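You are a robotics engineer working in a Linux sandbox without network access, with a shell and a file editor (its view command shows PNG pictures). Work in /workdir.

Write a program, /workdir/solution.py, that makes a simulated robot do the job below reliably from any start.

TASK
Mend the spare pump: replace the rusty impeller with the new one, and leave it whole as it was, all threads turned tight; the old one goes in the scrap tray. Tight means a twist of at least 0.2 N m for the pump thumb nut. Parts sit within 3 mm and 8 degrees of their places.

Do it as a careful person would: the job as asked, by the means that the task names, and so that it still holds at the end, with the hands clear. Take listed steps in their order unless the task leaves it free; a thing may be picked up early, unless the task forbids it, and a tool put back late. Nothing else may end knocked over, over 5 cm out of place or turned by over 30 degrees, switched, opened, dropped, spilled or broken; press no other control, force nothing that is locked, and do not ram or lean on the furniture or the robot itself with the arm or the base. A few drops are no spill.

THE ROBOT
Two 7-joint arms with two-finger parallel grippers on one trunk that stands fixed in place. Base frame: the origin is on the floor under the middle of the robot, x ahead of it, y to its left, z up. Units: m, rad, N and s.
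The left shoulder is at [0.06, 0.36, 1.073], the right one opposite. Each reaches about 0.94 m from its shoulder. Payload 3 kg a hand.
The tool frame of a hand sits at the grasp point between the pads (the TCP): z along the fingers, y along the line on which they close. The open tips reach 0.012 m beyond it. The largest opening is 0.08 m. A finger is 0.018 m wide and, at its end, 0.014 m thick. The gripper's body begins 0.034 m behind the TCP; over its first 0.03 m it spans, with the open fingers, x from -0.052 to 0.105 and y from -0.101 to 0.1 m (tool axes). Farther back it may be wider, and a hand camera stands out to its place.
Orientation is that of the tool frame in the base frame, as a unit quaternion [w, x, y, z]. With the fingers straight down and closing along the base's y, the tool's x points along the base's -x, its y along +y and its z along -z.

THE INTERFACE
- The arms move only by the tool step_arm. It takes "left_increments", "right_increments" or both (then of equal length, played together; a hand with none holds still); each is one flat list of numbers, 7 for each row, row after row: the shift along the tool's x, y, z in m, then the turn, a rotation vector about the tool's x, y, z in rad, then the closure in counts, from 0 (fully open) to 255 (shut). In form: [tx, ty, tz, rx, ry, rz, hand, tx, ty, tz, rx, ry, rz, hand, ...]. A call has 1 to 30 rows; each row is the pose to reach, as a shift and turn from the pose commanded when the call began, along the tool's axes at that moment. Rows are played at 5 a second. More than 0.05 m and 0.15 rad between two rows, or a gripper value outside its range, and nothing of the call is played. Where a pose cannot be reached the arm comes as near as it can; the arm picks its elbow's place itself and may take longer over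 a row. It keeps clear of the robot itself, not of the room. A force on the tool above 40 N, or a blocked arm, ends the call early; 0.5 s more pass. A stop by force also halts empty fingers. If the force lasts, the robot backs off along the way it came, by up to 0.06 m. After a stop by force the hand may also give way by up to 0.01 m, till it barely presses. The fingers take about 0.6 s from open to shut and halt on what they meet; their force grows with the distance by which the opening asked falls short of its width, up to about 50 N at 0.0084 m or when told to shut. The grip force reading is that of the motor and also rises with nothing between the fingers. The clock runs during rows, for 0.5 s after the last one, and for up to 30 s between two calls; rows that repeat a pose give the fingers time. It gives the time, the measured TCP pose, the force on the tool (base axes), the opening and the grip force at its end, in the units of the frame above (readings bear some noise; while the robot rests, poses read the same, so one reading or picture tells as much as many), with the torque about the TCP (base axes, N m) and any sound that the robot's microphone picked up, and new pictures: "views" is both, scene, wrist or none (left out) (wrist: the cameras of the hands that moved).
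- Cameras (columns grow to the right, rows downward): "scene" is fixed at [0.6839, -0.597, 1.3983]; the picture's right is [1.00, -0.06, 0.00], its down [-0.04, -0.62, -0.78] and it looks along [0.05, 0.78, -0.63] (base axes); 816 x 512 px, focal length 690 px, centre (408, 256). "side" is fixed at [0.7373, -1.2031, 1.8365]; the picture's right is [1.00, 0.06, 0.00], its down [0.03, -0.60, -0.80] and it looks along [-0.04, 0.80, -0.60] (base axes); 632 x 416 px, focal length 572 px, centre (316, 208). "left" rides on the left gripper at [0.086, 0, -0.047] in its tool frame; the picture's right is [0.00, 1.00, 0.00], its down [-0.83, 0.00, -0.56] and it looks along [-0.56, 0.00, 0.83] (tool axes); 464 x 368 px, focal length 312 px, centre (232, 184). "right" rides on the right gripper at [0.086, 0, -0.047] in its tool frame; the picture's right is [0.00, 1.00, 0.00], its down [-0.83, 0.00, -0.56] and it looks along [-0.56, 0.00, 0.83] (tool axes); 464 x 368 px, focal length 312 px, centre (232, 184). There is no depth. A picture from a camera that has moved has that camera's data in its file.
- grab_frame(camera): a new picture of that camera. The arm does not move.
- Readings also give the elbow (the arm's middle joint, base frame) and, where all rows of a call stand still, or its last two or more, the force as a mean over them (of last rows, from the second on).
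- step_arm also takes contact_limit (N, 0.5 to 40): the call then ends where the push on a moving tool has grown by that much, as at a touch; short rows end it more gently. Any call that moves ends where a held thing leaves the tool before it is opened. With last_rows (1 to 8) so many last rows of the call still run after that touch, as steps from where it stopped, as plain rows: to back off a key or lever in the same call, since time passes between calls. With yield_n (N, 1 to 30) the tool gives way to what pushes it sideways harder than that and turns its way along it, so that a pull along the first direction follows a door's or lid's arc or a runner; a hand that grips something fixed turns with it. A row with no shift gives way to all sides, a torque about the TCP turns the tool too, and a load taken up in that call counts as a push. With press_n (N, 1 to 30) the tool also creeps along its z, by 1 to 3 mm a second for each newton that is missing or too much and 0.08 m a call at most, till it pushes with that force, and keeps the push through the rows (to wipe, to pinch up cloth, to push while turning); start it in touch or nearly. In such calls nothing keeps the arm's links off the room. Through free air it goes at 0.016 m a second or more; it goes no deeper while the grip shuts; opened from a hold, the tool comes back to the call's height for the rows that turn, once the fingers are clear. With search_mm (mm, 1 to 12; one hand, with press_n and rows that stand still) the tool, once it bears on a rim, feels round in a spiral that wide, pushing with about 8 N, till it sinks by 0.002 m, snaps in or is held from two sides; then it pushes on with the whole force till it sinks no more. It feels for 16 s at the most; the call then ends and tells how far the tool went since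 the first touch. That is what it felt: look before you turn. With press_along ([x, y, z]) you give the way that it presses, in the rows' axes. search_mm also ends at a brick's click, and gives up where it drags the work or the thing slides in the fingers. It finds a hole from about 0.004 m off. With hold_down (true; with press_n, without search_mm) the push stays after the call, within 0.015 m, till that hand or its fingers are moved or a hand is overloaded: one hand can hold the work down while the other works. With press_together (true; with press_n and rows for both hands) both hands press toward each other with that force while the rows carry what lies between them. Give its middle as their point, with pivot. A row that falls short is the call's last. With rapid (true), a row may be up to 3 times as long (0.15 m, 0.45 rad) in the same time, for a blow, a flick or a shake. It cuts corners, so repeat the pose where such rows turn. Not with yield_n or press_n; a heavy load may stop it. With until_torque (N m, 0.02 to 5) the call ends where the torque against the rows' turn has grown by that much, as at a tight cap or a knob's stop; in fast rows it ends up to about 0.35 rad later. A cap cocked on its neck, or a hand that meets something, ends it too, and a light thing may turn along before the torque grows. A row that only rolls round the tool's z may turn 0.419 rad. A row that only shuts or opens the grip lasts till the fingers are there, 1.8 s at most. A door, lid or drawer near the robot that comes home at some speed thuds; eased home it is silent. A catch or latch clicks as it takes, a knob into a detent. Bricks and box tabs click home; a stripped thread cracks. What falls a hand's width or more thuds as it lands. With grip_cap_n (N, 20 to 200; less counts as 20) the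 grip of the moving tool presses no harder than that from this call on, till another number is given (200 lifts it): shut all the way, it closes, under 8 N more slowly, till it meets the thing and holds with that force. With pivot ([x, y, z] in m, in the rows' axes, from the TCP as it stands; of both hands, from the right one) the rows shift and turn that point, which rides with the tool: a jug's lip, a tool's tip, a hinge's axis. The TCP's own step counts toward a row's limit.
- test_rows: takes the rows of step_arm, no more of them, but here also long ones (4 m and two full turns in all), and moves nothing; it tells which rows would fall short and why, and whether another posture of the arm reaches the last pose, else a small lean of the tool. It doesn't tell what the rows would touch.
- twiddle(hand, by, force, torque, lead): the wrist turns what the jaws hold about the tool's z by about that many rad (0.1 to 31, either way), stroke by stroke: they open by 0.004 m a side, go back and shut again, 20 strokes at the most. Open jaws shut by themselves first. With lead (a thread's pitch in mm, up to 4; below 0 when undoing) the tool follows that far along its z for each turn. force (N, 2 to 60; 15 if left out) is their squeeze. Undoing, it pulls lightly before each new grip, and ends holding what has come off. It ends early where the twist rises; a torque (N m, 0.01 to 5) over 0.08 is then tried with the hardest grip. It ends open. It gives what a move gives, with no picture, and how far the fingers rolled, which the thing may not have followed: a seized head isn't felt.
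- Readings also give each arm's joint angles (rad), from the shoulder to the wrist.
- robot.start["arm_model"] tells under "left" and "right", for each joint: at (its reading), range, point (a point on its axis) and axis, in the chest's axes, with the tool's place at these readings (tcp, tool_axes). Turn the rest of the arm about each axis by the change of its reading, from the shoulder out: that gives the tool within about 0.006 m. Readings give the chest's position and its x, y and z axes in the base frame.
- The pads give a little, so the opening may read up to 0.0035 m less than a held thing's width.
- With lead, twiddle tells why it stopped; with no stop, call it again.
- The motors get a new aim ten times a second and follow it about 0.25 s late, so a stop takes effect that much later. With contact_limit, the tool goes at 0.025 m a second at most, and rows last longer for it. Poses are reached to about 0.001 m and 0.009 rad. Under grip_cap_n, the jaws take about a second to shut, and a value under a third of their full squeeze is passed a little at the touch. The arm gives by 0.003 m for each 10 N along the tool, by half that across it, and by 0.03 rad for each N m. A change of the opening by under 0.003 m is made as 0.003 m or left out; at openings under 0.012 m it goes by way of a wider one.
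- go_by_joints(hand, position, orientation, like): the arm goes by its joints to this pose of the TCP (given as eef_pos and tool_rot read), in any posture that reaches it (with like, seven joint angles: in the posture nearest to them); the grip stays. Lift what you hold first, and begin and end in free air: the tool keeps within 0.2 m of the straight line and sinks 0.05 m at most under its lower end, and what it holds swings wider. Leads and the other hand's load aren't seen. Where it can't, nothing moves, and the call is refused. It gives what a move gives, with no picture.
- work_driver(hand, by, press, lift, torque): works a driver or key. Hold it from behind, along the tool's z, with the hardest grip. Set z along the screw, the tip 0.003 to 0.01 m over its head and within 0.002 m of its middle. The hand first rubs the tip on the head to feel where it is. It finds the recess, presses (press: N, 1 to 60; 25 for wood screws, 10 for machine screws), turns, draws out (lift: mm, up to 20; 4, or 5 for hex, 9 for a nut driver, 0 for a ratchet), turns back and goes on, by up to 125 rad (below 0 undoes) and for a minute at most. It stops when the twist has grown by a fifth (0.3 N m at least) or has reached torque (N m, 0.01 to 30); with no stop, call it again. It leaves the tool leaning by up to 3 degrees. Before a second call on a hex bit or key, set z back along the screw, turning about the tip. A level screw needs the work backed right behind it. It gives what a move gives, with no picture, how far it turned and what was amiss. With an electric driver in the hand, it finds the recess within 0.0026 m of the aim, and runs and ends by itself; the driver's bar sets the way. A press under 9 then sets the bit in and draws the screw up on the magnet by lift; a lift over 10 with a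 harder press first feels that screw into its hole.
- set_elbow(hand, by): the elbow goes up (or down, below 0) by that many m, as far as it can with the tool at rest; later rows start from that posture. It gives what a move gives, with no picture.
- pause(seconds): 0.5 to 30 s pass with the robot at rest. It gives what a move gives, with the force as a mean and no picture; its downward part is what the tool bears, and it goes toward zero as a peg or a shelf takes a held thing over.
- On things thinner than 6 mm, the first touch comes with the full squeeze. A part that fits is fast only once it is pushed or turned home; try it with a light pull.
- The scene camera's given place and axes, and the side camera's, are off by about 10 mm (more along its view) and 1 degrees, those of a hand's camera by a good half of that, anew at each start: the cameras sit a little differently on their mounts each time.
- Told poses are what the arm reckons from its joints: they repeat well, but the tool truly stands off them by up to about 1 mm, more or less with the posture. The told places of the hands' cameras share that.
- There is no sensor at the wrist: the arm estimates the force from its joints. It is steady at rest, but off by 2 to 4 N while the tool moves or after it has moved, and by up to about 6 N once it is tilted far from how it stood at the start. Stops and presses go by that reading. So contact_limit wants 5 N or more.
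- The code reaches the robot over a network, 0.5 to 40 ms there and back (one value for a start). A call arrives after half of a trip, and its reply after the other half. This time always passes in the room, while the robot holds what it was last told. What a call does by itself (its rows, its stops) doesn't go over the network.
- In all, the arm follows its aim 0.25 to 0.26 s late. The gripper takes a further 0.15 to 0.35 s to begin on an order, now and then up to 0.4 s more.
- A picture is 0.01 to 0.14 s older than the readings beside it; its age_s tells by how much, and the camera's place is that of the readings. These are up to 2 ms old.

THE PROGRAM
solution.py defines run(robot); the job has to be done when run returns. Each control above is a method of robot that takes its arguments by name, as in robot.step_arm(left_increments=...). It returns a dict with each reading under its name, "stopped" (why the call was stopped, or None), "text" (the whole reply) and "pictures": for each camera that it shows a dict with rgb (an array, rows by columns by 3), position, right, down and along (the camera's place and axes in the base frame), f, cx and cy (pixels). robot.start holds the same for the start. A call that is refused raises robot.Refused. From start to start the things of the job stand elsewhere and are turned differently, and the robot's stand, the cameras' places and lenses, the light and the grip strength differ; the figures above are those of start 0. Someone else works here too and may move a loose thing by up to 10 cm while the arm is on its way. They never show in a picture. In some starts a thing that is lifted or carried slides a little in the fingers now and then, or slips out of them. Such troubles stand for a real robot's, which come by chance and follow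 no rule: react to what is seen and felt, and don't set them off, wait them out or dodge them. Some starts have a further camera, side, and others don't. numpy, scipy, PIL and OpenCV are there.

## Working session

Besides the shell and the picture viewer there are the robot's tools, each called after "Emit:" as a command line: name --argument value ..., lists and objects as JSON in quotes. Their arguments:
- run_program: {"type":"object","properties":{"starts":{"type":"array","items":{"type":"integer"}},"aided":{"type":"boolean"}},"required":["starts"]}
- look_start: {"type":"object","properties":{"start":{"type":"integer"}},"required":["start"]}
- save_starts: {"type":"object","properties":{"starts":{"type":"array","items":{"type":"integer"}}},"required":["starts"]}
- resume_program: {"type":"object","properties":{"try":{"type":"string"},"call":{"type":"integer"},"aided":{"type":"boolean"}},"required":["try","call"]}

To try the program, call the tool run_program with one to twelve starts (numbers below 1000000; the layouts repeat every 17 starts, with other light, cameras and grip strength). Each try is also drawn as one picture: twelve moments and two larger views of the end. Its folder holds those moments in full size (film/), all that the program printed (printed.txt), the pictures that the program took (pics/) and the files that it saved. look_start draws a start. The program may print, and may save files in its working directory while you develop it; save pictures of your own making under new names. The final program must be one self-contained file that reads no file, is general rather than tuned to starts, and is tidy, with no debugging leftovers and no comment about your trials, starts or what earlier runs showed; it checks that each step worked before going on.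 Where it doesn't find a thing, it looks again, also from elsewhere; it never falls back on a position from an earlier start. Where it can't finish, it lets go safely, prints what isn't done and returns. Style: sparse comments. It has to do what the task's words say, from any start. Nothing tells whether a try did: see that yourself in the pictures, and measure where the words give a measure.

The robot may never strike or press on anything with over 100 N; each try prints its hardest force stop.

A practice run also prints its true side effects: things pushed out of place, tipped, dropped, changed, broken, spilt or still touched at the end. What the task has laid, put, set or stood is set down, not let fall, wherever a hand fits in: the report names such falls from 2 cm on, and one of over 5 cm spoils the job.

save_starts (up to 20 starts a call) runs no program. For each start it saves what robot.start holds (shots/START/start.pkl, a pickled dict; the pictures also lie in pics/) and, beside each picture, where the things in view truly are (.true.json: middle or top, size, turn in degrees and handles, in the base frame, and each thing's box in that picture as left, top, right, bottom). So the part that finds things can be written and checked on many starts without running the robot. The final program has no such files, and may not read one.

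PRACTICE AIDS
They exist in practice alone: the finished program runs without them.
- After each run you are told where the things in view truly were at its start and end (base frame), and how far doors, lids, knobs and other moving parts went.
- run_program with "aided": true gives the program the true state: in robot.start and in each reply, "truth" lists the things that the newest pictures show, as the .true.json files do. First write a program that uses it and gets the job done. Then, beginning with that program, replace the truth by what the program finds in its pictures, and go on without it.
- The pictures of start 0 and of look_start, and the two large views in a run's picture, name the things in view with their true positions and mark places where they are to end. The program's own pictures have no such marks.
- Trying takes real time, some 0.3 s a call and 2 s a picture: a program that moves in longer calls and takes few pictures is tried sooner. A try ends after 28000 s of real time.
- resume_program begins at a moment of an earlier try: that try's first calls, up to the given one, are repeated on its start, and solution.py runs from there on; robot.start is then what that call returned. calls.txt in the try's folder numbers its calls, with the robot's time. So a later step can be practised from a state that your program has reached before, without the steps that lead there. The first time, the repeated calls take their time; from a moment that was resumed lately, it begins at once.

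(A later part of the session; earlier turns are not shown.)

```bash
cd /workdir && cat src/b_parts.py src/c_arm.py
```

```text
def polygon(corners, count):
    return np.vstack([np.linspace(a, b, count + 2)[1:-1] for a, b in zip(corners, np.roll(corners, -1, axis=0))])


def rectangle(x0, x1, y0, y1, z, count):
    return polygon(np.array([[x0, y0, z], [x1, y0, z], [x1, y1, z], [x0, y1, z]]), count)


def rings(*sizes, count=90, middle=(0.0, 0.0)):
    return np.vstack([ring(radius, z, count, middle) for radius, z in sizes])


def vane(k, aside=0.0):
    radius = np.linspace(0.015, 0.031, 10)
    angle = k * PI / 3 + 1.1 * np.log(radius / 0.01287)
    across = angle + np.arctan(1.1) - PI / 2
    return radius[:, None] * heading(angle) + aside * heading(across) + 0.0141 * UP


def impeller(colour):
    disc = Edge(rings((0.0328, 0.0005), (0.0328, 0.003), count=120), colour, face=0)
    bore = Edge(polygon(ring(0.0051, 0.036, 6) @ about_z(PI / 6).T, 5), colour, -1)
    vanes = [Edge(vane(k, side * 0.001)[::side], "light", weight=0.6) for k in range(6) for side in (1, -1)]
    return Shape(
        marks=[(colour, rings((0.013, 0.006), (0.027, 0.006), count=16), 1.0), (colour, ring(0.042, 0.006, 24), -1.0)],
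        edges=[disc, bore, *vanes],
        hull=[disc, Edge(rings((0.0092, 0.014), (0.0092, 0.0355)), colour, 0, 0, 0.5),
              Edge(ring(0.0047, 0.036, 20), colour, -1), Edge(ring(0.0047, 0, 20), "light", -1, -1)],
        bulk=rings((0.033, 0), (0.016, 0), (0.033, 0.003), (0.031, 0.014), (0.009, 0.036), count=24),
        round=1, period=PI / 3, sure=0.43,
        tiers=[(0.033, 0.015), (0.0095, 0.036)], core=(0.025, 0.008), grip=0.033, width=0.0184, seat=0.033)


# A part's origin is the middle of its underside; the pump's lies on the bench under its shaft.
# `marks` and `edges` show on an upright part, the first `round` edges whatever its turn; `hull` shows any way up.
# A fit counts from quality `sure` on. `tiers` and `core` are radii and heights: of its bulk, of a ball of its colour.
Shape = namedtuple("Shape", "marks edges hull round period sure bulk tiers core grip width seat")
Fit = namedtuple("Fit", "place axes quality")
STUDS = [0.058 * heading(a) for a in np.radians([330, 210, 90])]
STUD_TOP = 0.079
NUT_BODY = rings((0.0075, 0.0), (0.0134, 0.0063), (0.0134, 0.0138), (0.0124, 0.0148))
NUT_EDGES = [Edge(NUT_BODY, "brass", face=0), Edge(ring(0.0041, 0.015, 20), "light", -1)]
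NUT = Shape(
    marks=[("brass", ring(0.009, 0.01, 12), 1.0), ("brass", ring(0.021, 0.01, 16), -1.0)],
    edges=NUT_EDGES, hull=NUT_EDGES + [Edge(ring(0.0041, 0.0, 20), "light", -1, -1)],
    round=2, period=None, sure=0.64, bulk=NUT_BODY[::4],
    tiers=[(0.0135, 0.015)], core=(0.012, 0.0105), grip=0.0155, width=0.026, seat=0.062)
INLET = [Edge(ring(0.0118, 0.0395), "light", -1), Edge(rings((0.018, 0.01), (0.018, 0.0395)), "plain", face=0)]
COVER = Shape(
    marks=[("plain", ring(0.015, 0.0395, 12), 0.5), ("plain", ring(0.015, 0.012, 12), 0.5),
           ("other", ring(0.034, 0.026, 16), -0.5), ("other", ring(0.075, 0.0, 16), -0.2)],
    edges=[*INLET, *(Edge(ring(0.0042, 0.0101, 16, s), "light", -1) for s in STUDS),
           *(Edge(ring(0.0061, 0.0101, 16, s), "plain") for s in STUDS)],
    hull=[INLET[0], Edge(INLET[1].points, "plain", 0, 0)],
    round=2, period=2 * PI / 3, sure=0.62, bulk=rings((0.069, 0), (0.05, 0), (0.032, 0), (0.014, 0), count=30),
    tiers=[(0.069, 0.01), (0.018, 0.04)], core=(0.019, 0.025), grip=0.03, width=0.0357, seat=0.052)
NEW, RUSTY = impeller("brass"), impeller("rust")

TRAY_MARKS = [("red", rectangle(-0.061, 0.061, -0.051, 0.051, 0.028, 8), 0.7),
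              ("red", rectangle(-0.04, 0.04, -0.03, 0.03, 0.015, 3), 0.3),
              ("red", rectangle(-0.071, 0.071, -0.061, 0.061, 0.028, 8), -0.3)]
PUMP_MARKS = [("brass", np.vstack([ring(0.007, 0.075, 3, s) for s in STUDS]), 0.3),
              ("brass", np.linspace([0.09, 0.03, 0.04], [0.105, 0.03, 0.04], 3), 0.1),
              ("blue", ring(0.043, 0.045, 12), 0.25),
              ("plain", rectangle(-0.135, -0.075, -0.01, 0.025, 0.025, 2), 0.15),
              ("green", rectangle(-0.18, 0.14, -0.085, 0.095, 0.0, 5), 0.2),
              ("pale", rectangle(-0.18, 0.14, -0.085, 0.095, 0.0, 5), -0.2)]
THREE_NUTS = [("brass", np.vstack([ring(0.009, 0.077, 8, s) for s in STUDS]), 1.0),
              ("brass", np.vstack([ring(0.019, 0.074, 8, s) for s in STUDS]), -0.5)]
PUMP_EDGES = ([Edge(NUT_BODY + at(s, NUT.seat), "brass", face=0) for s in STUDS]
              + [Edge(ring(0.0118, 0.0915), "light", -1), Edge(ring(0.018, 0.0915), "light"),
                 Edge(ring(0.0414, 0.052, 60), None)])
# Plate, motor, outlet, housing and studs, each as x, y, half length, half width, corner radius and height.
PUMP_BLOCKS = [(-0.039, -0.001, 0.109, 0.059, 0, 0.006), (-0.1, 0.01, 0.05, 0.023, 0, 0.056),
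               (0.072, 0.03, 0.041, 0.014, 0, 0.056), (0, 0, 0, 0, 0.048, 0.052),
               *((*s[:2], 0, 0, *size) for s in STUDS for size in ((0.011, 0.052), (0.004, STUD_TOP)))]
TRAY_BLOCKS = [(*wall, 0.003, 0.03) for s in (1, -1) for wall in ((0.063 * s, 0, 0, 0.053), (0, 0.053 * s, 0.063, 0))]


def fit(views, edges, place, axes, slack, reaches=(5, 3, 2), frame=np.eye(3)):
    """Shift and turn a model, each way about as far as its slack, till its edges lie on the pictures'."""
    slack = np.array(slack, float)
    free = slack > 0

    def pose(x):
        change = np.zeros(6)
        change[free] = x * slack[free]
        return place + frame @ change[:3], Rot.from_rotvec(frame @ change[3:]).as_matrix() @ axes

    def all_misses(pose):
        return np.concatenate([misses(view, matches, *pose) for view, matches in zip(views, found)])

    x, prior = np.zeros(free.sum()), np.eye(free.sum())
    for reach in reaches:
        found = [match_all(view, edges, *pose(x), reach) for view in views]
        weight, miss = np.concatenate([matches[3] for matches in found]), all_misses(pose(x))
        slopes = np.array([all_misses(pose(x + 0.01 * u)) - miss for u in prior]) / 0.01
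        for _ in range(8):
            weighted = slopes * 65 * len(views) / len(miss) * weight ** 2 / (1 + (4 * miss / reach) ** 2)
            step = np.linalg.solve(weighted @ slopes.T + prior, -weighted @ miss - x)
            x, miss = x + step, miss + step @ slopes
    return Fit(*pose(x), float(np.mean((weight > 0.1) & (abs(miss) < 1.0))))


def best_fit(fits):
    return max(fits, key=lambda f: f.quality)


def yaw_of(axes):
    return np.arctan2(axes[1, 0], axes[0, 0])


def tilt_of(axes):
    return np.arccos(np.clip(axes[2, 2], -1, 1))


def angle_between(axes, others):
    return Rot.from_matrix(axes @ others.T).magnitude()


def best_turn(views, shape, place, axes):
    def strength(turned):
        return sum(np.tanh(e.response(view, *e.trace(view, place, turned)[1:], 1)[1].max(axis=1)).sum()
                   for e in shape.edges[shape.round:] for view in views)

    return max((axes @ about_z(turn) for turn in np.arange(0, shape.period, 0.001 / shape.tiers[0][0])), key=strength)


def fit_upright(view, shape, place):
    """Fit an upright part that stands about here."""
    starts = place + np.vstack([[0, 0, 0], ring(0.004, 0, 4)])
    found = best_fit(fit([view], shape.edges[:shape.round], p, np.eye(3), (0.01, 0.01, 0.0005, 0, 0, 0), (8, 4, 2))
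                     for p in starts)
    if shape.period is None:
        return found
    axes = best_turn([view], shape, found.place, found.axes)
    return fit([view], shape.edges, found.place, axes, (0.005, 0.005, 0.0005, 0, 0, 0.1), (3, 2, 2))


def fit_any_way_up(views, shape, middle):
    """Fit a part whose bulk lies about here; the cover's tube looks the same from both ends."""
    slack = (0.02, 0.02, 0.02, 0.6, 0.6, 0)
    tilts = ((0, 1), (25, 6), (55, 8)) if shape is COVER else ((0, 1), (40, 6), (90, 8), (135, 6), (180, 1))
    tries = [Rot.from_rotvec(np.radians(tilt) * heading(2 * PI * k / count)).as_matrix()
             for tilt, count in tilts for k in range(count)]
    reaches = (24, 14, 8, 4) if shape is COVER else (14, 8, 4)
    rough = [fit(views, shape.hull, middle - shape.core[1] * axes[:, 2], axes, slack, reaches, axes) for axes in tries]
    rough.sort(key=lambda f: -f.quality)
    return best_fit(fit(views, shape.hull, f.place, f.axes, slack, (8, 4, 2, 2), f.axes) for f in rough[:4])


def match_pump(view, origin, yaw):
    place, _, yaw = best_of(*scan(view, THREE_NUTS, origin, 0.03, 0.0015, yaw + np.radians(np.arange(-6, 7, 2))))
    starts = [place + share * (view.place - place - 0.077 * UP) for share in (0, -0.06, 0.06)]
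    found = best_fit(fit([view], PUMP_EDGES, p, about_z(yaw), (0.02, 0.02, 0.02, 0, 0, 0.1), (6, 3, 2)) for p in starts)
    return match_all(view, PUMP_EDGES, found.place, found.axes, 2) if found.quality > 0.5 else None


def calibrate(sightings, origin, yaw):
    """Fit the camera's mount and the pump's place on the bench to several views of the closed pump."""
    views = [view for view, _ in sightings]
    found = [matches for _, matches in sightings]
    spread = np.array([0.005, 0.005, 0.01, 0.008, 0.008, 0.012, 0.1, 0.1, 0.5])

    def pump(x):
        change = x * spread
        for view in views:
            view.aim(change[:6])
        return origin + at(change[6:8], 0), about_z(yaw + change[8])

    def residuals(x):
        pose = pump(x)
        return np.concatenate([misses(v, m, *pose) * m[3] for v, m in zip(views, found)] + [x])

    x = least_squares(residuals, np.zeros(9)).x
    for _ in range(2):
        x = least_squares(residuals, x, loss="soft_l1", f_scale=0.5).x
        found = [match_all(v, PUMP_EDGES, *pump(x), 2) for v in views]
    views[0].camera.mount = (x * spread)[:6]
    return pump(x)[0], yaw + x[8] * spread[8]


# The hand points down; `yaw` is the way its camera looks, and `lean` tips the fingers that way.
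Pose = namedtuple("Pose", "place yaw lean")
FELL_SHORT = "fell short"
HAND_CAMERA = np.array([0.086, 0.0, -0.047])
# Points on the gripper's body, on the box and the camera at its sides, and round the wrist.
HAND_BODY = np.array(
    [[side * x, y, z] for side in (1, -1) for y in np.linspace(-0.102, 0.102, 21)
     for x, z in ((0.007, -0.034), (0.02, -0.034), (0.026, -0.06), (0.033, -0.09))]
    + [[x, y, z] for y in (-0.016, -0.005, 0.005, 0.016)
       for x, z in ((-0.052, -0.082), (-0.052, -0.064), (-0.052, -0.046), (-0.038, -0.046), (0.055, -0.075),
                    (0.075, -0.062), (0.086, -0.056), (0.097, -0.051), (0.11, -0.07))])
WRIST = rings((0.07, -0.15), (0.1, -0.15), (0.125, -0.15), count=24)


def raised(pose, by):
    return pose._replace(place=pose.place + by * UP)


def tool_axes(yaw, lean):
    yaw, lean = np.broadcast_arrays(yaw, lean)
    c, s, upright, tipped = np.cos(yaw), np.sin(yaw), np.cos(lean), np.sin(lean)
    rows = [[-upright * c, -s, tipped * c], [-upright * s, c, tipped * s], [-tipped, 0 * c, -upright]]
    return np.moveaxis(np.array(rows), (0, 1), (-2, -1))


def finger_points(opening):
    profile = (0, 0.012), (0.013, 0.012), (0, -0.008), (0.018, -0.008), (0.012, -0.023), (0.026, -0.023)
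    return np.array([[x, side * (opening / 2 + y), z]
                     for x in (-0.009, 0, 0.009) for side in (1, -1) for y, z in profile])


def carried(points, pose):
    return np.asarray(pose.place)[..., None, :] + points @ np.swapaxes(tool_axes(pose.yaw, pose.lean), -1, -2)


def along(poses, step, turn):
    """Evenly spaced poses on the way through the given ones, without the first."""
    table = np.array([[*p.place, p.yaw, p.lean] for p in poses])
    change = np.diff(table, axis=0)
    shifts, turns = np.linalg.norm(change[:, :3], axis=1), np.linalg.norm(change[:, 3:], axis=1)
    rows = np.r_[0, np.cumsum(np.maximum(shifts / step, turns / turn) + 1e-9)]
    even = np.linspace(0, rows[-1], int(rows[-1]) + 2)[1:]
    return [Pose(r[:3], r[3], r[4]) for r in np.array([np.interp(even, rows, column) for column in table.T]).T]


class Arm:
    def __init__(self, robot, name):
        self.robot, self.name, self.reply = robot, name, robot.start
        self.side = 1 if name == "left" else -1
        self.shoulder = np.array(robot.start["chest position"]) + [0.06, 0.36 * self.side, 0]
        self.rest = Pose(self.shoulder + [0.33, 0.12 * self.side, 0.05], 0.0, 0.0)
        self.camera = Camera()
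        self.pump = None
        self.opening = 0.08
        self.ordered = self.place, self.axes
        self.pose = self.measured()

    @property
    def place(self):
        return np.array(self.reply[self.name + "_eef_pos"], float)

    @property
    def axes(self):
        return Rot.from_quat(np.roll(self.reply[self.name + "_tool_rot"], -1)).as_matrix()

    @property
    def width(self):
        return self.reply[self.name + "_gripper_width"]

    def bearing(self, place):
        return np.arctan2(place[..., 1] - self.shoulder[1], place[..., 0] - self.shoulder[0])

    def measured(self):
        axes = self.axes
        rough = self.bearing(self.place) + self.side * self.reply[self.name + "_joint angles"][6]
        yaw = rough + wrap(np.arctan2(-axes[0, 1], axes[1, 1]) - rough)
        return Pose(self.place, yaw, np.arctan2(-axes[2, 0], -axes[2, 2]))

    def overreach(self, pose, spare):
        """1 where the wrist would be too far from the shoulder, -1 where too near, else 0."""
        fingers = tool_axes(pose.yaw, pose.lean)[..., 2]
        wrist = pose.place - 0.207 * fingers - self.shoulder
        ahead = (wrist * fingers).sum(axis=-1)
        aside = np.sqrt((wrist ** 2).sum(axis=-1) - ahead ** 2) - 0.088
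        return 1.0 * (np.hypot(ahead, aside) > 0.707 - spare) - (aside < 0.2)

    def reaches(self, pose, spare=0.0):
        roll = self.side * (pose.yaw - self.bearing(pose.place))
        return (self.overreach(pose, spare) == 0) & (roll > -3.4) & (roll < 1.85)

    def outline(self, pose):
        """Points on the hand and on the wrist, which bulges back along the arm and to its left."""
        bulge = self.bearing(pose.place) + 2.2 - pose.yaw
        wrist = WRIST + 0.04 * np.stack([-np.cos(bulge), np.sin(bulge), 0 * bulge], axis=-1)[..., None, :]
        return np.concatenate([carried(HAND_BODY, pose), carried(wrist, pose)], axis=-2)

    def nearest(self, pose):
        """The pose, shifted as far as it takes to bring it within reach."""
        outward = heading(self.bearing(pose.place))
        for _ in range(80):
            beyond = self.overreach(pose, 0.01)
            if not beyond:
                break
            pose = pose._replace(place=pose.place - 0.01 * beyond * outward + 0.005 * UP * (pose.place[2] < 1.0))
        return pose

    def play(self, steps, **options):
        """Play (pose, opening) rows, where no pose means standing still; tells why they were stopped."""
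        for first in range(0, len(steps), 30):
            place, axes = origin, frame = self.ordered
            goal, rows = self.pose, []
            for pose, opening in steps[first:first + 30]:
                if pose is not None:
                    goal, place, axes = pose, pose.place, tool_axes(pose.yaw, pose.lean)
                closure = round(255 * max(0, 1 - opening / 0.08))
                rows += [*frame.T @ (place - origin), *Rot.from_matrix(frame.T @ axes).as_rotvec(), closure]
            increments = {self.name + "_increments": [round(float(v), 7) for v in rows]}
            self.reply = self.robot.step_arm(**increments, **options)
            self.ordered, self.pose, self.opening = (place, axes), goal, opening
            stopped, gap = self.reply["stopped"], np.linalg.norm(self.place - place)
            if not stopped and "press_n" not in options and (gap > 0.015 or angle_between(self.axes, axes) > 0.1):
                stopped = FELL_SHORT
            if stopped and "row's line" in stopped:
                way = place - origin
                place = origin + way * np.clip((self.place - origin) @ way / (way @ way + 1e-12), 0, 1)
                self.ordered, self.pose = (place, axes), goal._replace(place=place)
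            elif stopped or "press_n" in options or gap > 0.006:
                self.ordered, self.pose = (self.place, self.axes), self.measured()
            if stopped:
                return stopped
        return None

    def move(self, pose, step=0.02, turn=0.14, **options):
        return self.play([(p, self.opening) for p in along([self.pose, pose], step, turn)], **options)

    def trim(self):
        """In free air, take up most of the gap between the pose asked for and the pose reached."""
        place, axes = self.ordered
        twist = Rot.from_rotvec(0.5 * Rot.from_matrix(self.axes @ axes.T).as_rotvec()).as_matrix()
        self.ordered = self.place + 0.3 * np.clip(place - self.place, -0.002, 0.002), twist @ axes

    def raise_elbow(self):
        with suppress(self.robot.Refused):
            self.reply = self.robot.set_elbow(hand=self.name, by=0.3)

    def fingers(self, opening, **options):
        self.play([(None, opening)], **options)

    def lower(self, pose, beyond):
        """Go down gently to the pose, and a little beyond, till the hand bears; tells how far above the pose it is."""
        for _ in range(3):
            before = self.place[2]
            stopped = self.move(raised(pose, -beyond), 0.003, contact_limit=6)
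            above = self.place[2] - pose.place[2]
            if "force" not in (stopped or "") or above < 0.0015 or self.place[2] > before - 0.001:
                break
        return above

    def look(self):
        """A picture whose camera place is reckoned from the tool's, so that the two share their errors."""
        picture = self.robot.grab_frame(camera=self.name)["pictures"][self.name]
        return View({**picture, "position": self.place + self.axes @ HAND_CAMERA}, self.camera)
```

```bash
cd /workdir && cat src/d_bench.py; cat src/z_dev.py
```

```text
YAWS = np.radians(np.arange(-270, 271, 7.5))
LEANS = (0.0, 0.08, 0.16, 0.24, 0.32, -0.15, -0.3, -0.5)
STEEP_LEANS = (-0.68, -0.8, -0.9, -1.0, 0.46, 0.61, 0.75)
WORK_SPAN = 0.42
CELL = 0.01
GRID = flat_grid(np.arange(-0.5, 0.5, CELL), np.arange(-0.4, 0.3, CELL))


class Part:
    def __init__(self, name, shape, home=(0.0, 0.0), fitted=True):
        self.name, self.shape, self.fitted = name, shape, fitted
        self.home = at(home, shape.seat)
        self.place, self.axes = None, np.eye(3)

    @property
    def askew(self):
        return tilt_of(self.axes) > 0.14

    @property
    def middle(self):
        return self.place + self.shape.core[1] * self.axes[:, 2]

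    @property
    def foot(self):
        return self.place[2] + (self.shape.bulk @ self.axes[2]).min()

    @property
    def crown(self):
        return self.place[2] + (self.shape.bulk @ self.axes[2]).max()

    def columns(self):
        """Tops and radii of upright cylinders that hold the part."""
        axis = self.axes[:, 2]
        columns = [(self.place + top * axis + (radius * np.hypot(*axis[:2]) + top * max(0, -axis[2])) * UP, radius)
                   for radius, top in self.shape.tiers]
        if self.fitted and self.shape is COVER:
            (plate, _), inlet = columns
            return [(plate + stud, 0.011) for stud in STUDS @ self.axes.T] + [(plate, 0.052), inlet]
        return columns

    def note(self, found):
        """Take over a fit, in the one of its like-looking turns that is nearest to the turn known."""
        axes = found.axes if tilt_of(found.axes) > 0.07 else about_z(yaw_of(found.axes))
        turn = yaw_of(axes.T @ self.axes)
        self.place, self.axes = found.place, axes @ about_z(turn - wrap(turn, self.shape.period or PI))

    def grasp(self, yaws, lean, lift=0.0):
        """Poses in which the fingers fit on the part, how far each is from square on it, and the widths they meet."""
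        axes, axis = tool_axes(yaws, lean), self.axes[:, 2]
        skew, widths = abs(axes[..., 1] @ axis), np.full(np.shape(yaws), self.shape.width)
        if self.shape is NUT:
            tips = 0.012 * np.cos(lean) + 0.009 * abs(np.sin(lean)) + (0.0012 if self.askew else 0.0035)
            place = at(self.middle, max(self.middle[2], self.foot + tips + lift * (axis[2] > -0.5)))
            skew, widths = np.minimum(skew, np.sqrt(abs(1 - skew ** 2))), np.where(skew > 0.7, 0.015, widths)
        elif axis[2] > 0:
            place = self.place + (self.shape.grip + 0.003 * min(1.0, 2 * abs(lean))) * axis
        else:
            place, widths = self.place + 0.002 * axis - 0.004 * axes[..., 2], widths * 0 + 2 * self.shape.tiers[0][0]
        return Pose(place + 0 * axes[..., 2], yaws, lean), skew, widths


class Bench:
    """Where things stand, and where the hand has room."""

    def __init__(self, parts):
        self.parts = parts
        self.origin = self.yaw = self.tray = self.leaflet = None
        self.bare = np.zeros(GRID.shape[:2], bool)
        self.taken = []

    @property
    def top(self):
        return self.origin[2]

    def spot(self, local):
        return self.origin + np.asarray(local) @ about_z(self.yaw).T

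    def local(self, place):
        return (place - self.origin) @ about_z(self.yaw)

    def set_pump(self, origin, yaw):
        self.origin, self.yaw = origin, yaw
        for part in self.parts:
            if part.fitted:
                part.place, part.axes = self.spot(part.home), about_z(yaw)

    def chart(self, view):
        self.bare |= view.sample("green", view.project(self.spot(GRID)), 0.0) > 0.6

    def find_leaflet(self, view):
        """The leaflet leans back from a line behind the pump."""
        ys = np.arange(0.07, 0.3, 0.003)
        strip = np.stack(np.meshgrid(np.linspace(-0.15, 0.15, 31), ys, [0.0]), axis=-1)[:, :, 0]
        pixels = view.project(self.spot(strip))
        pale, green = (view.sample(kind, pixels, 0.0).mean(axis=1) for kind in ("pale", "green"))
        self.leaflet = ys[np.argmin(np.cumsum(pale - 0.5 * green - 0.05))]

    def decoys(self, part):
        """Middles and radii of the other things that have this part's colour."""
        colour = part.shape.marks[0][0]
        others = [p for p in self.parts if p is not part and p.place is not None and p.shape.marks[0][0] == colour]
        outlet = [(self.spot([0.098, 0.03, 0.04]), 0.016)] if colour == "brass" else []
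        return [(p.middle, p.shape.core[0] + 0.003) for p in others] + outlet

    def lumps(self, views, part, near):
        """Places in space where all the pictures have the part's colour, the likeliest first."""
        colour, radius = part.shape.marks[0][0], part.shape.core[0]
        marks = [(colour, ring(0.65 * radius, 0, 10), 1.0), (colour, ring(1.7 * radius, 0, 14), -0.5)]
        layers = [[scan(view, marks, at(near, self.top + height), 0.15, 0.003) for view in views]
                  for height in np.arange(0.006, 0.115, 0.005)]
        places = np.vstack([layer[0][0] for layer in layers])
        scores = np.concatenate([np.mean([scores for _, scores, _ in layer], axis=0) for layer in layers])
        scores[self.gaps(places, part, np.inf) < 0.004] = 0
        for middle, size in self.decoys(part):
            scores[np.linalg.norm(places - middle, axis=1) < size] = 0
        return peaks(places, scores - 0.3, 1.5 * radius, 6)

    def hiding(self, view, points, skip):
        """How much of each point's line of sight is taken up by known things."""
        rays = np.arange(0.004, 0.12, 0.003)[:, None, None] * unit(view.place - points)
        return (self.gaps(points + rays, skip) < 0.002).sum(axis=0)

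    def is_clear(self, view, spot, held):
        """Whether the picture shows nothing in the way at this spot; notes what is."""
        radius = held.shape.tiers[0][0] + 0.015
        points = spot + rings(*[(r, 0.008) for r in np.arange(0.005, radius, 0.005)], count=40)
        shown = (self.hiding(view, points, held) == 0) & (view.passes(points, held.middle) > held.shape.core[0] + 0.012)
        taken = points[shown & (sum(view.sample(kind, view.project(points), 0.0) for kind in ("brass", "red")) > 0.6)]
        if len(taken) > 6:
            self.taken.append((taken.mean(axis=0), 0.045))
        return len(taken) <= 6

    def locate(self, views, part, near):
        """The best fit of a loose part near this place, from the pictures in which it is not hidden."""
        fits = [Fit(None, None, 0.0)]
        for middle in self.lumps(views, part, near):
            hidden = np.array([self.hiding(view, middle[None], part)[0] for view in views])
            clear = [view for view, depth in zip(views, hidden) if depth <= max(np.sort(hidden)[1], hidden.min() + 3)]
            found = fit_any_way_up(clear, part.shape, middle)
            if part.shape.period and tilt_of(found.axes) < 0.14:
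                found = found._replace(axes=best_turn(clear, part.shape, found.place, found.axes))
            middle = found.place + part.shape.core[1] * found.axes[:, 2]
            if all(np.linalg.norm(middle - other) > 0.7 * radius for other, radius in self.decoys(part)):
                fits.append(found._replace(quality=found.quality - 0.05 * (len(clear) < 3)))
        return best_fit(fits)

    def blocks(self, skip):
        beyond = [(side * (WORK_SPAN + 0.5), 0, 0.5, 0.3, 0, 0.1) for side in (1, -1)]
        groups = [(self.origin, self.yaw, PUMP_BLOCKS + beyond)] + ([(*self.tray, TRAY_BLOCKS)] if self.tray else [])
        blocks = [(*(middle + about_z(yaw) @ [x, y, 0])[:2], yaw, *size, self.top + top)
                  for middle, yaw, group in groups for x, y, *size, top in group]
        for part in self.parts:
            if part is not skip and part.place is not None:
                blocks += [(*top[:2], 0, 0, 0, radius, top[2]) for top, radius in part.columns()]
        return blocks

    def gaps(self, points, skip=None, over=0.0):
        """How far each point is from the leaflet and from the things that reach above the height `over`."""
        x, y, z = np.moveaxis(points, -1, 0)
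        height = z - self.top
        gaps = np.maximum(0.9 * ((self.leaflet or 0.08) - self.local(points)[..., 1]) + 0.44 * height, height - 0.28)
        for bx, by, yaw, length, width, radius, top in self.blocks(skip):
            if top > over:
                c, s = np.cos(yaw), np.sin(yaw)
                ahead, aside = abs(c * (x - bx) + s * (y - by)) - length, abs(c * (y - by) - s * (x - bx)) - width
                flat = np.hypot(ahead.clip(0), aside.clip(0)) - radius
                gaps = np.minimum(gaps, np.hypot(flat.clip(0), (z - top).clip(0)))
        return gaps

    def room(self, arm, pose, part, opening=None):
        """The hand's clearance as it takes or leaves the part in these poses; with an opening, its fingers' too."""
        body = arm.outline(pose)
        room = self.gaps(body, part).min(axis=-1)
        if opening is not None:
            fingers = carried(finger_points(opening), pose)
            room = np.minimum(room, 0.003 + self.gaps(fingers, part, fingers[..., 2].min() + 0.001).min(axis=-1))
        return room * (body[..., 2].min(axis=-1) > self.top + 0.0003)

    def effort(self, arm, pose, part, opening=None):
        within = arm.reaches(pose)
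        room = self.room(arm, pose, part, opening) if within.any() else 0.0 * within
        effort = 0.1 * abs(pose.yaw - arm.bearing(pose.place)) + 40 * (0.025 - room).clip(0)
        effort += (0.3 if part.askew else 2) * abs(pose.lean)
        return np.where(within & (room > 0.004), effort + 0.1 * ~arm.reaches(pose, 0.01), np.inf)

    def free_spots(self, part, keep=None):
        """Bare places on the bench, each with how much it lacks of the room that the part would like."""
        places = self.spot(GRID)
        gaps = self.gaps(places, part)
        if self.tray:
            gaps = np.minimum(gaps, np.linalg.norm(places - self.tray[0], axis=-1) - 0.06)
        explained = (gaps < 0.035) & ndimage.binary_closing(self.bare | (gaps <= 0), iterations=3)
        known = ndimage.median_filter(self.bare | explained, 3)
        edge = ndimage.distance_transform_edt(np.pad(known, 1))[1:-1, 1:-1] * CELL
        for place, size in self.taken + ([keep] if keep else []):
            gaps = np.minimum(gaps, np.linalg.norm(places - place, axis=-1) - size)
        radius = part.shape.tiers[0][0]
        lack = (max(radius + 0.015, 0.05) - gaps).clip(0) + (0.09 - edge).clip(0) + 0.3 * GRID[..., 1].clip(0)
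        lack += 0.2 * part.askew * (0.17 - edge).clip(0)
        usable = (gaps > radius + 0.008) & (edge > 0.04)
        return places[usable], lack[usable]

    def ways_out(self, part):
        """Shifts along which the part can slide on the bench, and how open it is where each ends."""
        shifts = rings((0.025, 0), (0.05, 0), (0.09, 0), (0.14, 0), count=24)
        foot = at(part.middle, part.foot + 0.002)
        ways = foot + np.linspace(0.1, 1, 10)[:, None, None] * shifts
        snug = min(part.shape.tiers[0][0], self.gaps(foot, part, foot[2])) - 0.001
        shifts = shifts[self.gaps(ways, part, foot[2]).min(axis=0) > snug]
        return shifts, self.gaps(at(foot, self.top + 0.045) + shifts, part).clip(0, 0.045)

    def crossing(self, part, start, goals):
        """How much of the straight way to each goal leads over other things."""
        ways = at(start, self.top) - goals
        over = self.gaps(goals + np.linspace(0, 1, 40)[:, None, None] * ways, part) < 0.012
        return over.mean(axis=0) * np.linalg.norm(ways, axis=1)

    def way(self, arm, start, goal, points, held):
        """Poses within reach that pass low over what stands between, and over loose parts wherever they may be."""
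        loose = [p for p in self.parts if not (p.fitted or p is held or p.shape is RUSTY)]
        floor = self.top + 0.005 + max([0.01] + [p.shape.tiers[-1][1] for p in loose])
        poses = [start] + along([start, goal], 0.012, 0.1)
        places, yaws, leans = (np.array(column) for column in zip(*poses))
        heights = places[:, 2]
        if held:
            heights[1:-1] = heights.min()
        direct = heights.copy()
        for _ in range(120):
            poses = Pose(places, yaws, leans)
            swept = np.concatenate([arm.outline(poses), carried(points, poses)], axis=1)
            tight = self.gaps(swept, held).min(axis=1) < (0.011 if held else 0.02)
            tight |= swept[..., 2].min(axis=1) < floor
            beyond = np.pad(arm.overreach(poses, 0.0)[1:-1], 1)
            if not (tight.any() or beyond.any()):
                break
            heights[tight] += 0.004
            places -= 0.004 * beyond[:, None] * heading(arm.bearing(places))
        heights[:] = np.maximum(heights, ndimage.maximum_filter1d(heights * (heights > direct), 3))
        heights[:] = np.minimum(np.maximum.accumulate(heights), np.maximum.accumulate(heights[::-1])[::-1])
        for i, j in combinations(range(0 if held else len(heights)), 2):
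            heights[i:j + 1] = np.maximum(heights[i:j + 1], np.linspace(heights[i], heights[j], j - i + 1))
        return [Pose(*p) for p in zip(places, yaws, leans)]


# ---- development hooks ----
import sys as _sys, pickle as _pk, time as _tm, base64 as _b64, zlib as _zl, traceback as _tb
np.set_printoptions(suppress=True, linewidth=250, precision=4)
_RESUME = None
_STOP = None
_real_run = run


class _Spy:
    def __init__(s, robot):
        s.r, s.start, s.Refused, s.n, s.last, s.job = robot, robot.start, robot.Refused, 0, robot.start, None
        s.f = open("log.txt", "w"); s.truth = robot.start.get("truth") or []; s.cpu = _tm.process_time()
    def log(s, *a): print(*a, file=s.f, flush=True)
    def __getattr__(s, name):
        def call(**k):
            cpu = _tm.process_time() - s.cpu
            r = getattr(s.r, name)(**k); s.n += 1
            s.truth = r.get("truth") or []
            hand = "left" if "left_increments" in k or k.get("hand") == "left" else "right"
            if name == "grab_frame": s.log(f"  {s.n} pic {k['camera']}")
            else:
                rows = np.array(k.pop(hand + "_increments", [0] * 7)).reshape(-1, 7); k.pop("rapid", 0); k.pop("right_increments", 0)
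                arm = [a for a in s.job.arms if a.name == hand][0]; p = np.array(r[hand + "_eef_pos"]); goal = _sys._getframe(1).f_locals.get("goal", arm.pose)
                extra = {a: b for a, b in r.items() if not a.startswith(("left", "right", "chest", "time", "text", "stop", "truth", "pictures"))}
                first = " ".join("short:" + a for a in r if a.startswith(hand + " hand"))
                if first and name != "set_elbow": print("!", s.n, first)
                s.log(f"  {s.n} t{r['time_s']} {hand[0]} {name[:4]} n{len(rows)}", *[f"{a}={b}" for a, b in k.items() if a != "press_along"], p, "e", ((p - goal.place) * 1000).round(1), f"y{np.degrees(goal.yaw):.0f} l{goal.lean:.2f} F", r[hand + "_ft_force"], "w", r[hand + "_gripper_width"], f"cpu{cpu:.1f}" if cpu > .5 else "", s.near(p), extra or "", (r["stopped"] or "").split(";")[0][8:] or (first if "short" in first else ""))
                s.last = r
            s.cpu = _tm.process_time()
            return r
        return call
    def origin(s, t):
        c = np.array(t["centre"]); n = t["name"]
        if "cover" in n: return c - about_z(np.radians(t["yaw"])) @ [0, .0107, .02]
        return c - UP * (.0075 if "nut" in n else .018)
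    def near(s, p, key=None):
        part = s.job.held
        key = key or (part and ("nut" if "nut" in part.name else part.name.split()[0]))
        c = [t for t in s.truth if key and key in t["name"] and "centre" in t]
        if not c: return ""
        t = min(c, key=lambda t: np.linalg.norm(s.origin(t) - p))
        return f"T{((s.origin(t) - p) * 1000).round(1)} y{t['yaw']} t{t['tilt']}"


def _trace(name):
    f = getattr(Job, name)
    def g(self, *a, **k):
        spy = self.robot; part = next((x for x in a if isinstance(x, Part)), self.held)
        quiet = name in ("see", "is_there", "check_hold", "grip", "circle")
        if not quiet: spy.log(">", name, part.name if part else "")
        before = self.hold
        try: r = f(self, *a, **k)
        except Trouble as e:
            if not hasattr(e, "seen"): e.seen = 1; spy.log("!", name, repr(e)); print("!", spy.n, name, repr(e))
            raise
        if name == "see": spy.log("= see", part.name, r, part.place, f"y{np.degrees(yaw_of(part.axes)):.1f} t{np.degrees(np.arccos(min(1, part.axes[2, 2]))):.0f}", part.place is not None and spy.near(part.place, ("nut" if "nut" in part.name else part.name.split()[0])), _Q[-1:])
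        elif name == "circle": spy.log("= circle", round(r.quality, 2), r.place, r.quality and f"t{np.degrees(tilt_of(r.axes)):.0f} " + spy.near(r.place + (r.axes[:, 2] - UP) * part.shape.tiers[-1][1] / 2, ("nut" if "nut" in part.name else part.name.split()[0])))
        elif name == "measure_pump": spy.log("= pump", self.arm.name, self.arm.pump, "mount", self.arm.camera.mount.round(6).tolist(), "cast", self.arm.camera.cast)
        elif name == "check_hold":
            spy.log("= hold", (self.hold[0] * 1000).round(1), f"lean{self.level_lean():.3f}", _Q[-5:], "SLID" if self.hold is not before else "")
            if self.hold is not before: print("slid", spy.n, part.name, ((self.hold[0] - before[0]) * 1000).round(1))
        elif isinstance(r, (bool, np.bool_)):
            spy.log("=", name, r, _Q[-1:])
            if not r: print("no:", spy.n, name, part and part.name)
        return r
    setattr(Job, name, g)


_Q = []
_fit = fit
def fit(view, edges, place, *a, **k):
    r = _fit(view, edges, place, *a, **k); _Q.append((round(r[2], 2), ((r[0] - place) * 1000).round(1).tolist())); del _Q[:-9]
    return r


for _n in ("find_pump measure_pump find_tray see find grip check_hold pick_up drag_out is_there set_down put_aside lift_out insert is_seated seat scrap is_scrapped unscrew screw_on travel circle").split():
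    if hasattr(Job, _n) and _n != "travel": _trace(_n)
_init, _steps = Job.__init__, Job.steps


def _state(job):
    return _pk.dumps(dict(
        arms=[{**{k: v for k, v in vars(a).items() if k in ("pump", "opening", "ordered")}, "camera": vars(a.camera), "pose": tuple(a.pose)} for a in job.arms],
        parts=[{k: v for k, v in vars(p).items() if k != "shape"} for p in job.bench.parts],
        bench={k: v for k, v in vars(job.bench).items() if k != "parts"}, arm=job.arms.index(job.arm), spot=job.cover_spot, n=job.robot.n))


def _new_init(self, robot):
    robot.job = self
    if _RESUME: robot.start = {**robot.start, "pictures": {"scene": 0, "side": 0}}
    _init(self, robot)
    if _RESUME:
        d = _pk.loads(_zl.decompress(_b64.b64decode(_RESUME[1])))
        for a, v in zip(self.arms, d["arms"]): vars(a.camera).update(v.pop("camera")); a.pose = Pose(*v.pop("pose")); vars(a).update(v)
        for p, v in zip(self.bench.parts, d["parts"]): vars(p).update(v)
        vars(self.bench).update(d["bench"]); self.arm = self.arms[d["arm"]]; self.cover_spot = d["spot"]; robot.n = d["n"]


def _new_steps(self):
    def wrapped(k, name, f):
        def g():
            if _STOP is not None and k >= _STOP: raise SystemExit
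            if k: self.robot.pause(seconds=0.5)
            self.robot.log("#### step", k, name, "call", self.robot.n); open(f"state{k}.pkl", "wb").write(_state(self))
            if "_EXPERIMENT" in globals(): _EXPERIMENT(self, k)
            f()
        return f"{k}", g
    return [wrapped(k, *s) for k, s in enumerate(_steps(self))][_RESUME[0] if _RESUME else 0:]


Job.__init__, Job.steps = _new_init, _new_steps
_print = print
def print(*a, **k):
    if a and a[0] == "Done:": k["end"] = " "; a = a[1:]
    _print(*a, **k)


def run(robot):
    try: _real_run(_Spy(robot))
    except SystemExit: pass
```

```bash
cd /workdir && cat src/a_view.py; cat exp/routes.py; cat dev/drops.py
```

```text
"""Replace the rusty impeller of the spare pump with the new one."""
from collections import namedtuple
from contextlib import suppress
from functools import partial
from itertools import chain, combinations, product

import cv2
import numpy as np
from scipy import ndimage
from scipy.optimize import least_squares
from scipy.spatial.transform import Rotation as Rot

PI = np.pi
UP = np.array([0.0, 0.0, 1.0])
USUAL_BENCH_HEIGHT = 0.74
PITCH = 0.00125
THREAD = 0.0076


class Trouble(Exception):
    """A step cannot be finished."""


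class Lost(Trouble):
    """The held thing has left the fingers."""


class Misfit(Trouble):
    """The held thing does not go into its place."""


class Cornered(Trouble):
    """There is no room for a hand round the thing."""


class OutOfReach(Misfit):
    """The arm has fallen short of its goal."""


def wrap(angle, period=2 * PI):
    return (angle + period / 2) % period - period / 2


def about_z(angle):
    c, s = np.cos(angle), np.sin(angle)
    return np.array([[c, -s, 0.0], [s, c, 0.0], [0.0, 0.0, 1.0]])


def heading(angle):
    return np.stack([np.cos(angle), np.sin(angle), 0.0 * angle], axis=-1)


def at(point, z):
    return np.array([point[0], point[1], z])


def apart(a, b):
    return np.hypot(a[0] - b[0], a[1] - b[1])


def unit(vectors):
    return vectors / (np.linalg.norm(vectors, axis=-1, keepdims=True) + 1e-12)


def ramp(value, low, high):
    return np.clip((value - low) / (high - low), 0, 1)


def ring(radius, z, count=36, middle=(0.0, 0.0)):
    a = np.arange(count) * 2 * PI / count
    return np.c_[middle[0] + radius * np.cos(a), middle[1] + radius * np.sin(a), np.full(count, z)]


def flat_grid(xs, ys):
    return np.stack(np.meshgrid(xs, ys, [0.0], indexing="ij"), axis=-1)[:, :, 0]


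class Camera:
    """A camera's offset on its mount and its colour cast, both learnt from pictures."""

    def __init__(self):
        self.mount = np.zeros(6)
        self.cast = None


class View:
    def __init__(self, picture, camera):
        self.camera = camera
        self.f = picture["f"]
        self.centre = np.array([picture["cx"], picture["cy"]]) - 0.5
        self.told_place = np.array(picture["position"], float)
        self.told_axes = np.array([picture[k] for k in ("right", "down", "along")], float).T
        self.aim(camera.mount)
        rgb = cv2.GaussianBlur(np.asarray(picture["rgb"], np.float32), (0, 0), 0.7)
        log = np.log(rgb + 8)
        red, blue = log[..., 0] - log[..., 1], log[..., 2] - log[..., 1]
        cast = camera.cast
        if cast is None:
            cast, share = self.bench_tint(red, blue, rgb[..., 1])
            if share > 0.15:
                camera.cast = cast
        red, blue = red - cast[0], blue - cast[1]
        light = log.mean(axis=2)
        glare = ramp(-blue, 0.17, 0.27) * ramp(light, 5.0, 5.25)
        brass = np.maximum(ramp(red - blue, 0.4, 0.8) * ramp(-blue - 0.9 * red, -0.06, 0.14), glare)
        green = ramp(-red, 0.02, 0.06) * ramp(red, -0.3, -0.22) * ramp(-blue, 0.02, 0.06) * ramp(blue, -0.3, -0.22)
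        plain = ramp(red, -0.07, -0.03) * ramp(-abs(red - blue), -0.4, -0.3) * (1 - glare)
        self.maps = {
            "light": light,
            "green": green,
            "other": 1 - green,
            "brass": brass,
            "plain": plain,
            "pale": plain * ramp(light, 4.2, 4.5),
            "blue": ramp(blue - red, 0.2, 0.4) * ramp(blue, 0.08, 0.2),
            "red": ramp(red, 0.6, 0.85) * ramp(blue, -0.4, -0.25),
            "rust": ramp(red, 0.18, 0.32) * ramp(red + blue, -0.1, 0.05) * ramp(-red, -0.9, -0.7),
            "colour": np.sqrt(rgb),
        }

    @staticmethod
    def bench_tint(red, blue, green):
        """How far the bench's colour is from its plain green, and how much of the picture it fills."""
        likely = (red + blue < -0.12) & (red < 0.02) & (red > -0.45) & (blue < 0.1) & (blue > -0.4)
        likely &= (green > 50) & (green < 240)
        if likely.mean() < 0.02:
            return np.zeros(2, np.float32), 0.0
        counts, r, b = np.histogram2d(red[likely], blue[likely], 60, [[-0.5, 0.1], [-0.45, 0.15]])
        i, j = np.unravel_index(ndimage.gaussian_filter(counts, 1.5).argmax(), counts.shape)
        share = np.mean(np.hypot(red - r[i] - 0.005, blue - b[j] - 0.005) < 0.05)
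        return np.float32([r[i] + 0.105, b[j] + 0.115]), share

    def aim(self, mount):
        self.place = self.told_place + self.told_axes @ mount[:3]
        self.axes = self.told_axes @ Rot.from_rotvec(mount[3:]).as_matrix()

    def project(self, points):
        local = (points - self.place) @ self.axes
        return self.centre + self.f * local[..., :2] / np.maximum(local[..., 2:], 1e-3)

    def passes(self, points, middle):
        """How near the lines of sight to these points come to a place."""
        return np.linalg.norm(np.cross(unit(points - self.place), middle - self.place), axis=-1)

    def sample(self, kind, pixels, outside=np.nan):
        image = self.maps[kind]
        grid = np.clip(pixels, -9, 9999).astype(np.float32).reshape(len(pixels), -1, 2)
        values = cv2.remap(image, grid, None, cv2.INTER_LINEAR, borderValue=(outside,) * 4)
        return values.reshape(pixels.shape[:-1] + image.shape[2:])


class Edge:
    """A model edge: `kind` lies inside it (outside with sign -1); kind None is a thin dark line.

    The points run anticlockwise on a top face (underside with face -1), or are a cloud whose outline is meant (face 0).
    """

    def __init__(self, points, kind, sign=1, face=1, weight=1.0):
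        self.points, self.kind, self.sign, self.face, self.weight = points, kind, sign, face, weight

    def shows(self, view, place, axes):
        return self.face * ((view.place - place) @ axes[:, 2] - self.points[0, 2]) >= 0

    def trace(self, view, place, axes):
        points, pixels = self.points, view.project(place + self.points @ axes.T)
        if self.face:
            along = self.face * np.gradient(pixels, axis=0)
        else:
            outer = cv2.convexHull(np.float32(pixels), clockwise=True, returnPoints=False)[:, 0]
            table = np.c_[points, pixels][np.r_[outer, outer[0]]]
            length = np.r_[0, np.cumsum(np.linalg.norm(np.diff(table[:, 3:], axis=0), axis=1))]
            table = np.array([np.interp(np.arange(120) / 120 * length[-1], length, column) for column in table.T]).T
            points, pixels, along = table[1::3, :3], table[1::3, 3:], table[2::3, 3:] - table[::3, 3:]
        return points, pixels, unit(along[:, ::-1] * [-1, 1])

    def response(self, view, pixels, normals, reach):
        steps = np.arange(-2 * reach - 4, 2 * reach + 5) / 2
        lines = pixels[:, None] + steps[:, None] * normals[:, None]
        if self.kind is None:
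            light = view.sample("light", lines)
            strength = 6 * (np.minimum(light[:, :-8], light[:, 8:]) - light[:, 4:-4])
        else:
            colour = view.sample("colour", lines)
            strength = np.linalg.norm(colour[:, 5:-3] - colour[:, 3:-5], axis=2)
            if self.sign:
                inner = view.sample(self.kind, lines)
                strength *= ramp(self.sign * (inner[:, :-8] - inner[:, 8:]), 0, 0.1 if self.kind == "light" else 0.4)
        return steps[4:-4], np.nan_to_num(strength).clip(0)

    def match(self, view, place, axes, reach):
        """Model points, the edge pixels found for them, the edge normals and a weight for each."""
        points, pixels, normals = self.trace(view, place, axes)
        steps, strength = self.response(view, pixels, normals, reach)
        left, mid, right = strength[:, :-2], strength[:, 1:-1], strength[:, 2:]
        appeal = np.tanh(mid) * np.exp(-(steps[1:-1] / reach) ** 2) * ((mid >= left) & (mid > right))
        rows, best = np.arange(len(points)), appeal.argmax(axis=1)
        left, mid, right = left[rows, best], mid[rows, best], right[rows, best]
        shift = steps[best + 1] + 0.25 * (right - left) / np.maximum(2 * mid - left - right, 1e-6)
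        weight = ramp(mid, 0.15, 0.6) * (appeal[rows, best] > 0)
        return points, pixels + np.clip(shift, -reach, reach)[:, None] * normals, normals, weight * self.weight


def match_all(view, edges, place, axes, reach):
    matches = [e.match(view, place, axes, reach) for e in edges if e.shows(view, place, axes)]
    return [np.concatenate(column) for column in zip(*matches)]


def misses(view, matches, place, axes):
    points, pixels, normals, _ = matches
    return ((view.project(place + points @ axes.T) - pixels) * normals).sum(axis=1)


def scan(view, marks, middle, span, cell, yaws=(0.0,)):
    """Score a pattern of colour marks at every place of a grid; gives places, scores and yaws."""
    n = int(span / cell)
    pad = int(max(np.hypot(*m[1][:, :2].T).max() for m in marks) / cell) + 1
    steps = np.arange(-n - pad, n + pad + 1) * cell
    grid = middle + flat_grid(steps, steps)
    layers = [weight * view.sample(kind, view.project(grid + UP * points[0, 2]), 0.25)
              for kind, points, weight in marks]
    scores = np.zeros((len(yaws), 2 * n + 1, 2 * n + 1), np.float32)
    for score, yaw in zip(scores, yaws):
        for layer, (_, points, _) in zip(layers, marks):
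            cells = np.rint(points @ about_z(yaw).T / cell).astype(int) + pad
            score += sum(layer[i:i + 2 * n + 1, j:j + 2 * n + 1] for i, j, _ in cells) / len(cells)
    scores = scores.reshape(len(yaws), -1)
    return grid[pad:-pad, pad:-pad].reshape(-1, 3), scores.max(axis=0), np.asarray(yaws)[scores.argmax(axis=0)]


def best_of(places, scores, yaws):
    k = scores.argmax()
    return places[k], float(scores[k]), float(yaws[k])


def peaks(places, scores, spacing, most):
    found = []
    while len(found) < most and (scores > 0).any():
        found.append(places[scores.argmax()])
        scores = scores * (np.linalg.norm(places - found[-1], axis=1) > spacing)
    return found

_drag = Job.drag_out
_N = []
def _mm(job, p): return ",".join(str(round(1000 * v)) for v in job.bench.local(np.array(p)))
def _dr(self, nut):
    _drag(self, nut); _N.append(f"D({_mm(self, nut.middle)} t{np.degrees(tilt_of(nut.axes)):.0f})")
Job.drag_out = _dr
def _EXPERIMENT(job, k):
    if k != 4: return
    spy, bench = job.robot, job.bench
    rng = np.random.default_rng(int(bench.origin[0] * 1e7) + k)
    spots = [n.place for n in job.nuts]; out = open("drops.txt", "w"); count = 0
    for part in job.nuts[::-1]:
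        while spy.last["time_s"] < 1300:
            s = rng.choice([0, 1, 2, 2]); back = rng.random() < 0.5; del _N[:]
            try:
                job.fetch(part, partial(job.seat_effort, job.nuts[s])); arm = job.arm
                lean = job.level_lean(); _, low, high = job.stroke_room(arm, job.nuts[s], lean)
                a = job.pose_for(bench.spot(at(STUDS[s], STUD_TOP + 0.011)), min(max(arm.pose.yaw, low + 0.7), high) if back else high, lean)
                b = job.pose_for(spots[s] + 0.02 * UP, arm.pose.yaw if back else high, lean)
                if back: a, b = b, a
                pts = np.vstack([finger_points(arm.width), job.load()])
                a, b = (bench.way(arm, q, q, pts, part)[-1] for q in (arm.nearest(a), arm.nearest(b)))
                job.travel(a)
                def play(steps, **o):
                    del arm.play
                    j = rng.integers(0, len(steps))
                    arm.play(steps[:j] + [(p, job.hold.width + 0.008) for p, _ in steps[j:j + 3]])
                    part.place = arm.place + arm.axes @ job.hold.place; job.held = None
                    arm.fingers(job.hold.width + 0.012); spy.pause(seconds=1.0)
                    raise Lost("dropped")
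                arm.play = play
                job.travel(b)
            except Lost: pass
            except Misfit:
                job.deliver(part); continue
            P = part.place; job.look_from(at(part.place, bench.top + 0.3))
            T = [t for t in spy.truth if "nut" in t["name"] and "centre" in t and all(np.linalg.norm(np.array(t["centre"]) - q.middle) > 0.007 for q in job.nuts if q is not part)]
            t = min(T, key=lambda t: apart(t["centre"], part.place), default=None); t0 = spy.last["time_s"]
            text = f"{spy.n} s{s} {'in' if back else 'out'} {_mm(job, P)} -> " + (f'{_mm(job, t["centre"])} t{t["tilt"]}' if t else "? ?"); spy.log("#### drop"); count += 1
            try:
                if t and t["centre"][2] < 0.7: raise Trouble("floor")
                job.find(part); job.deliver(part); _print(text, "ok", *_N, round(spy.last["time_s"] - t0), file=out, flush=True)
            except Trouble as e:
                _print(text, "FAIL", *_N, spy.n, e, file=out, flush=True)
                if job.held: raise
                break
    _print(count, "drops")
    job.let_go()
    raise SystemExit
def print(*a, **k):
    if a and a[0] == "!" and "stood in the open" in a[-1]: return _N.append("R")
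    if a[0].startswith("Stopped"): _print(*a)
    _N.append(" ".join(map(str, a))[:60])
import re,glob,sys
for f in sorted(glob.glob(f'/workdir/runs/{sys.argv[1]}_*/drops.txt')):
    for l in open(f):
        head=' '.join(l.split()[:8]); notes=re.findall(r"D\([^)]*\)|! \d+ \w+ \w+|no: \d+ \w+",l)
        if 'FAIL' in head or notes or len(sys.argv)>2 and sys.argv[2] in head: print(f.split('start')[1].split('/')[0],head,*notes[:8],'|',l.strip()[-48:] if 'FAIL' in head else l.split()[-1])
```

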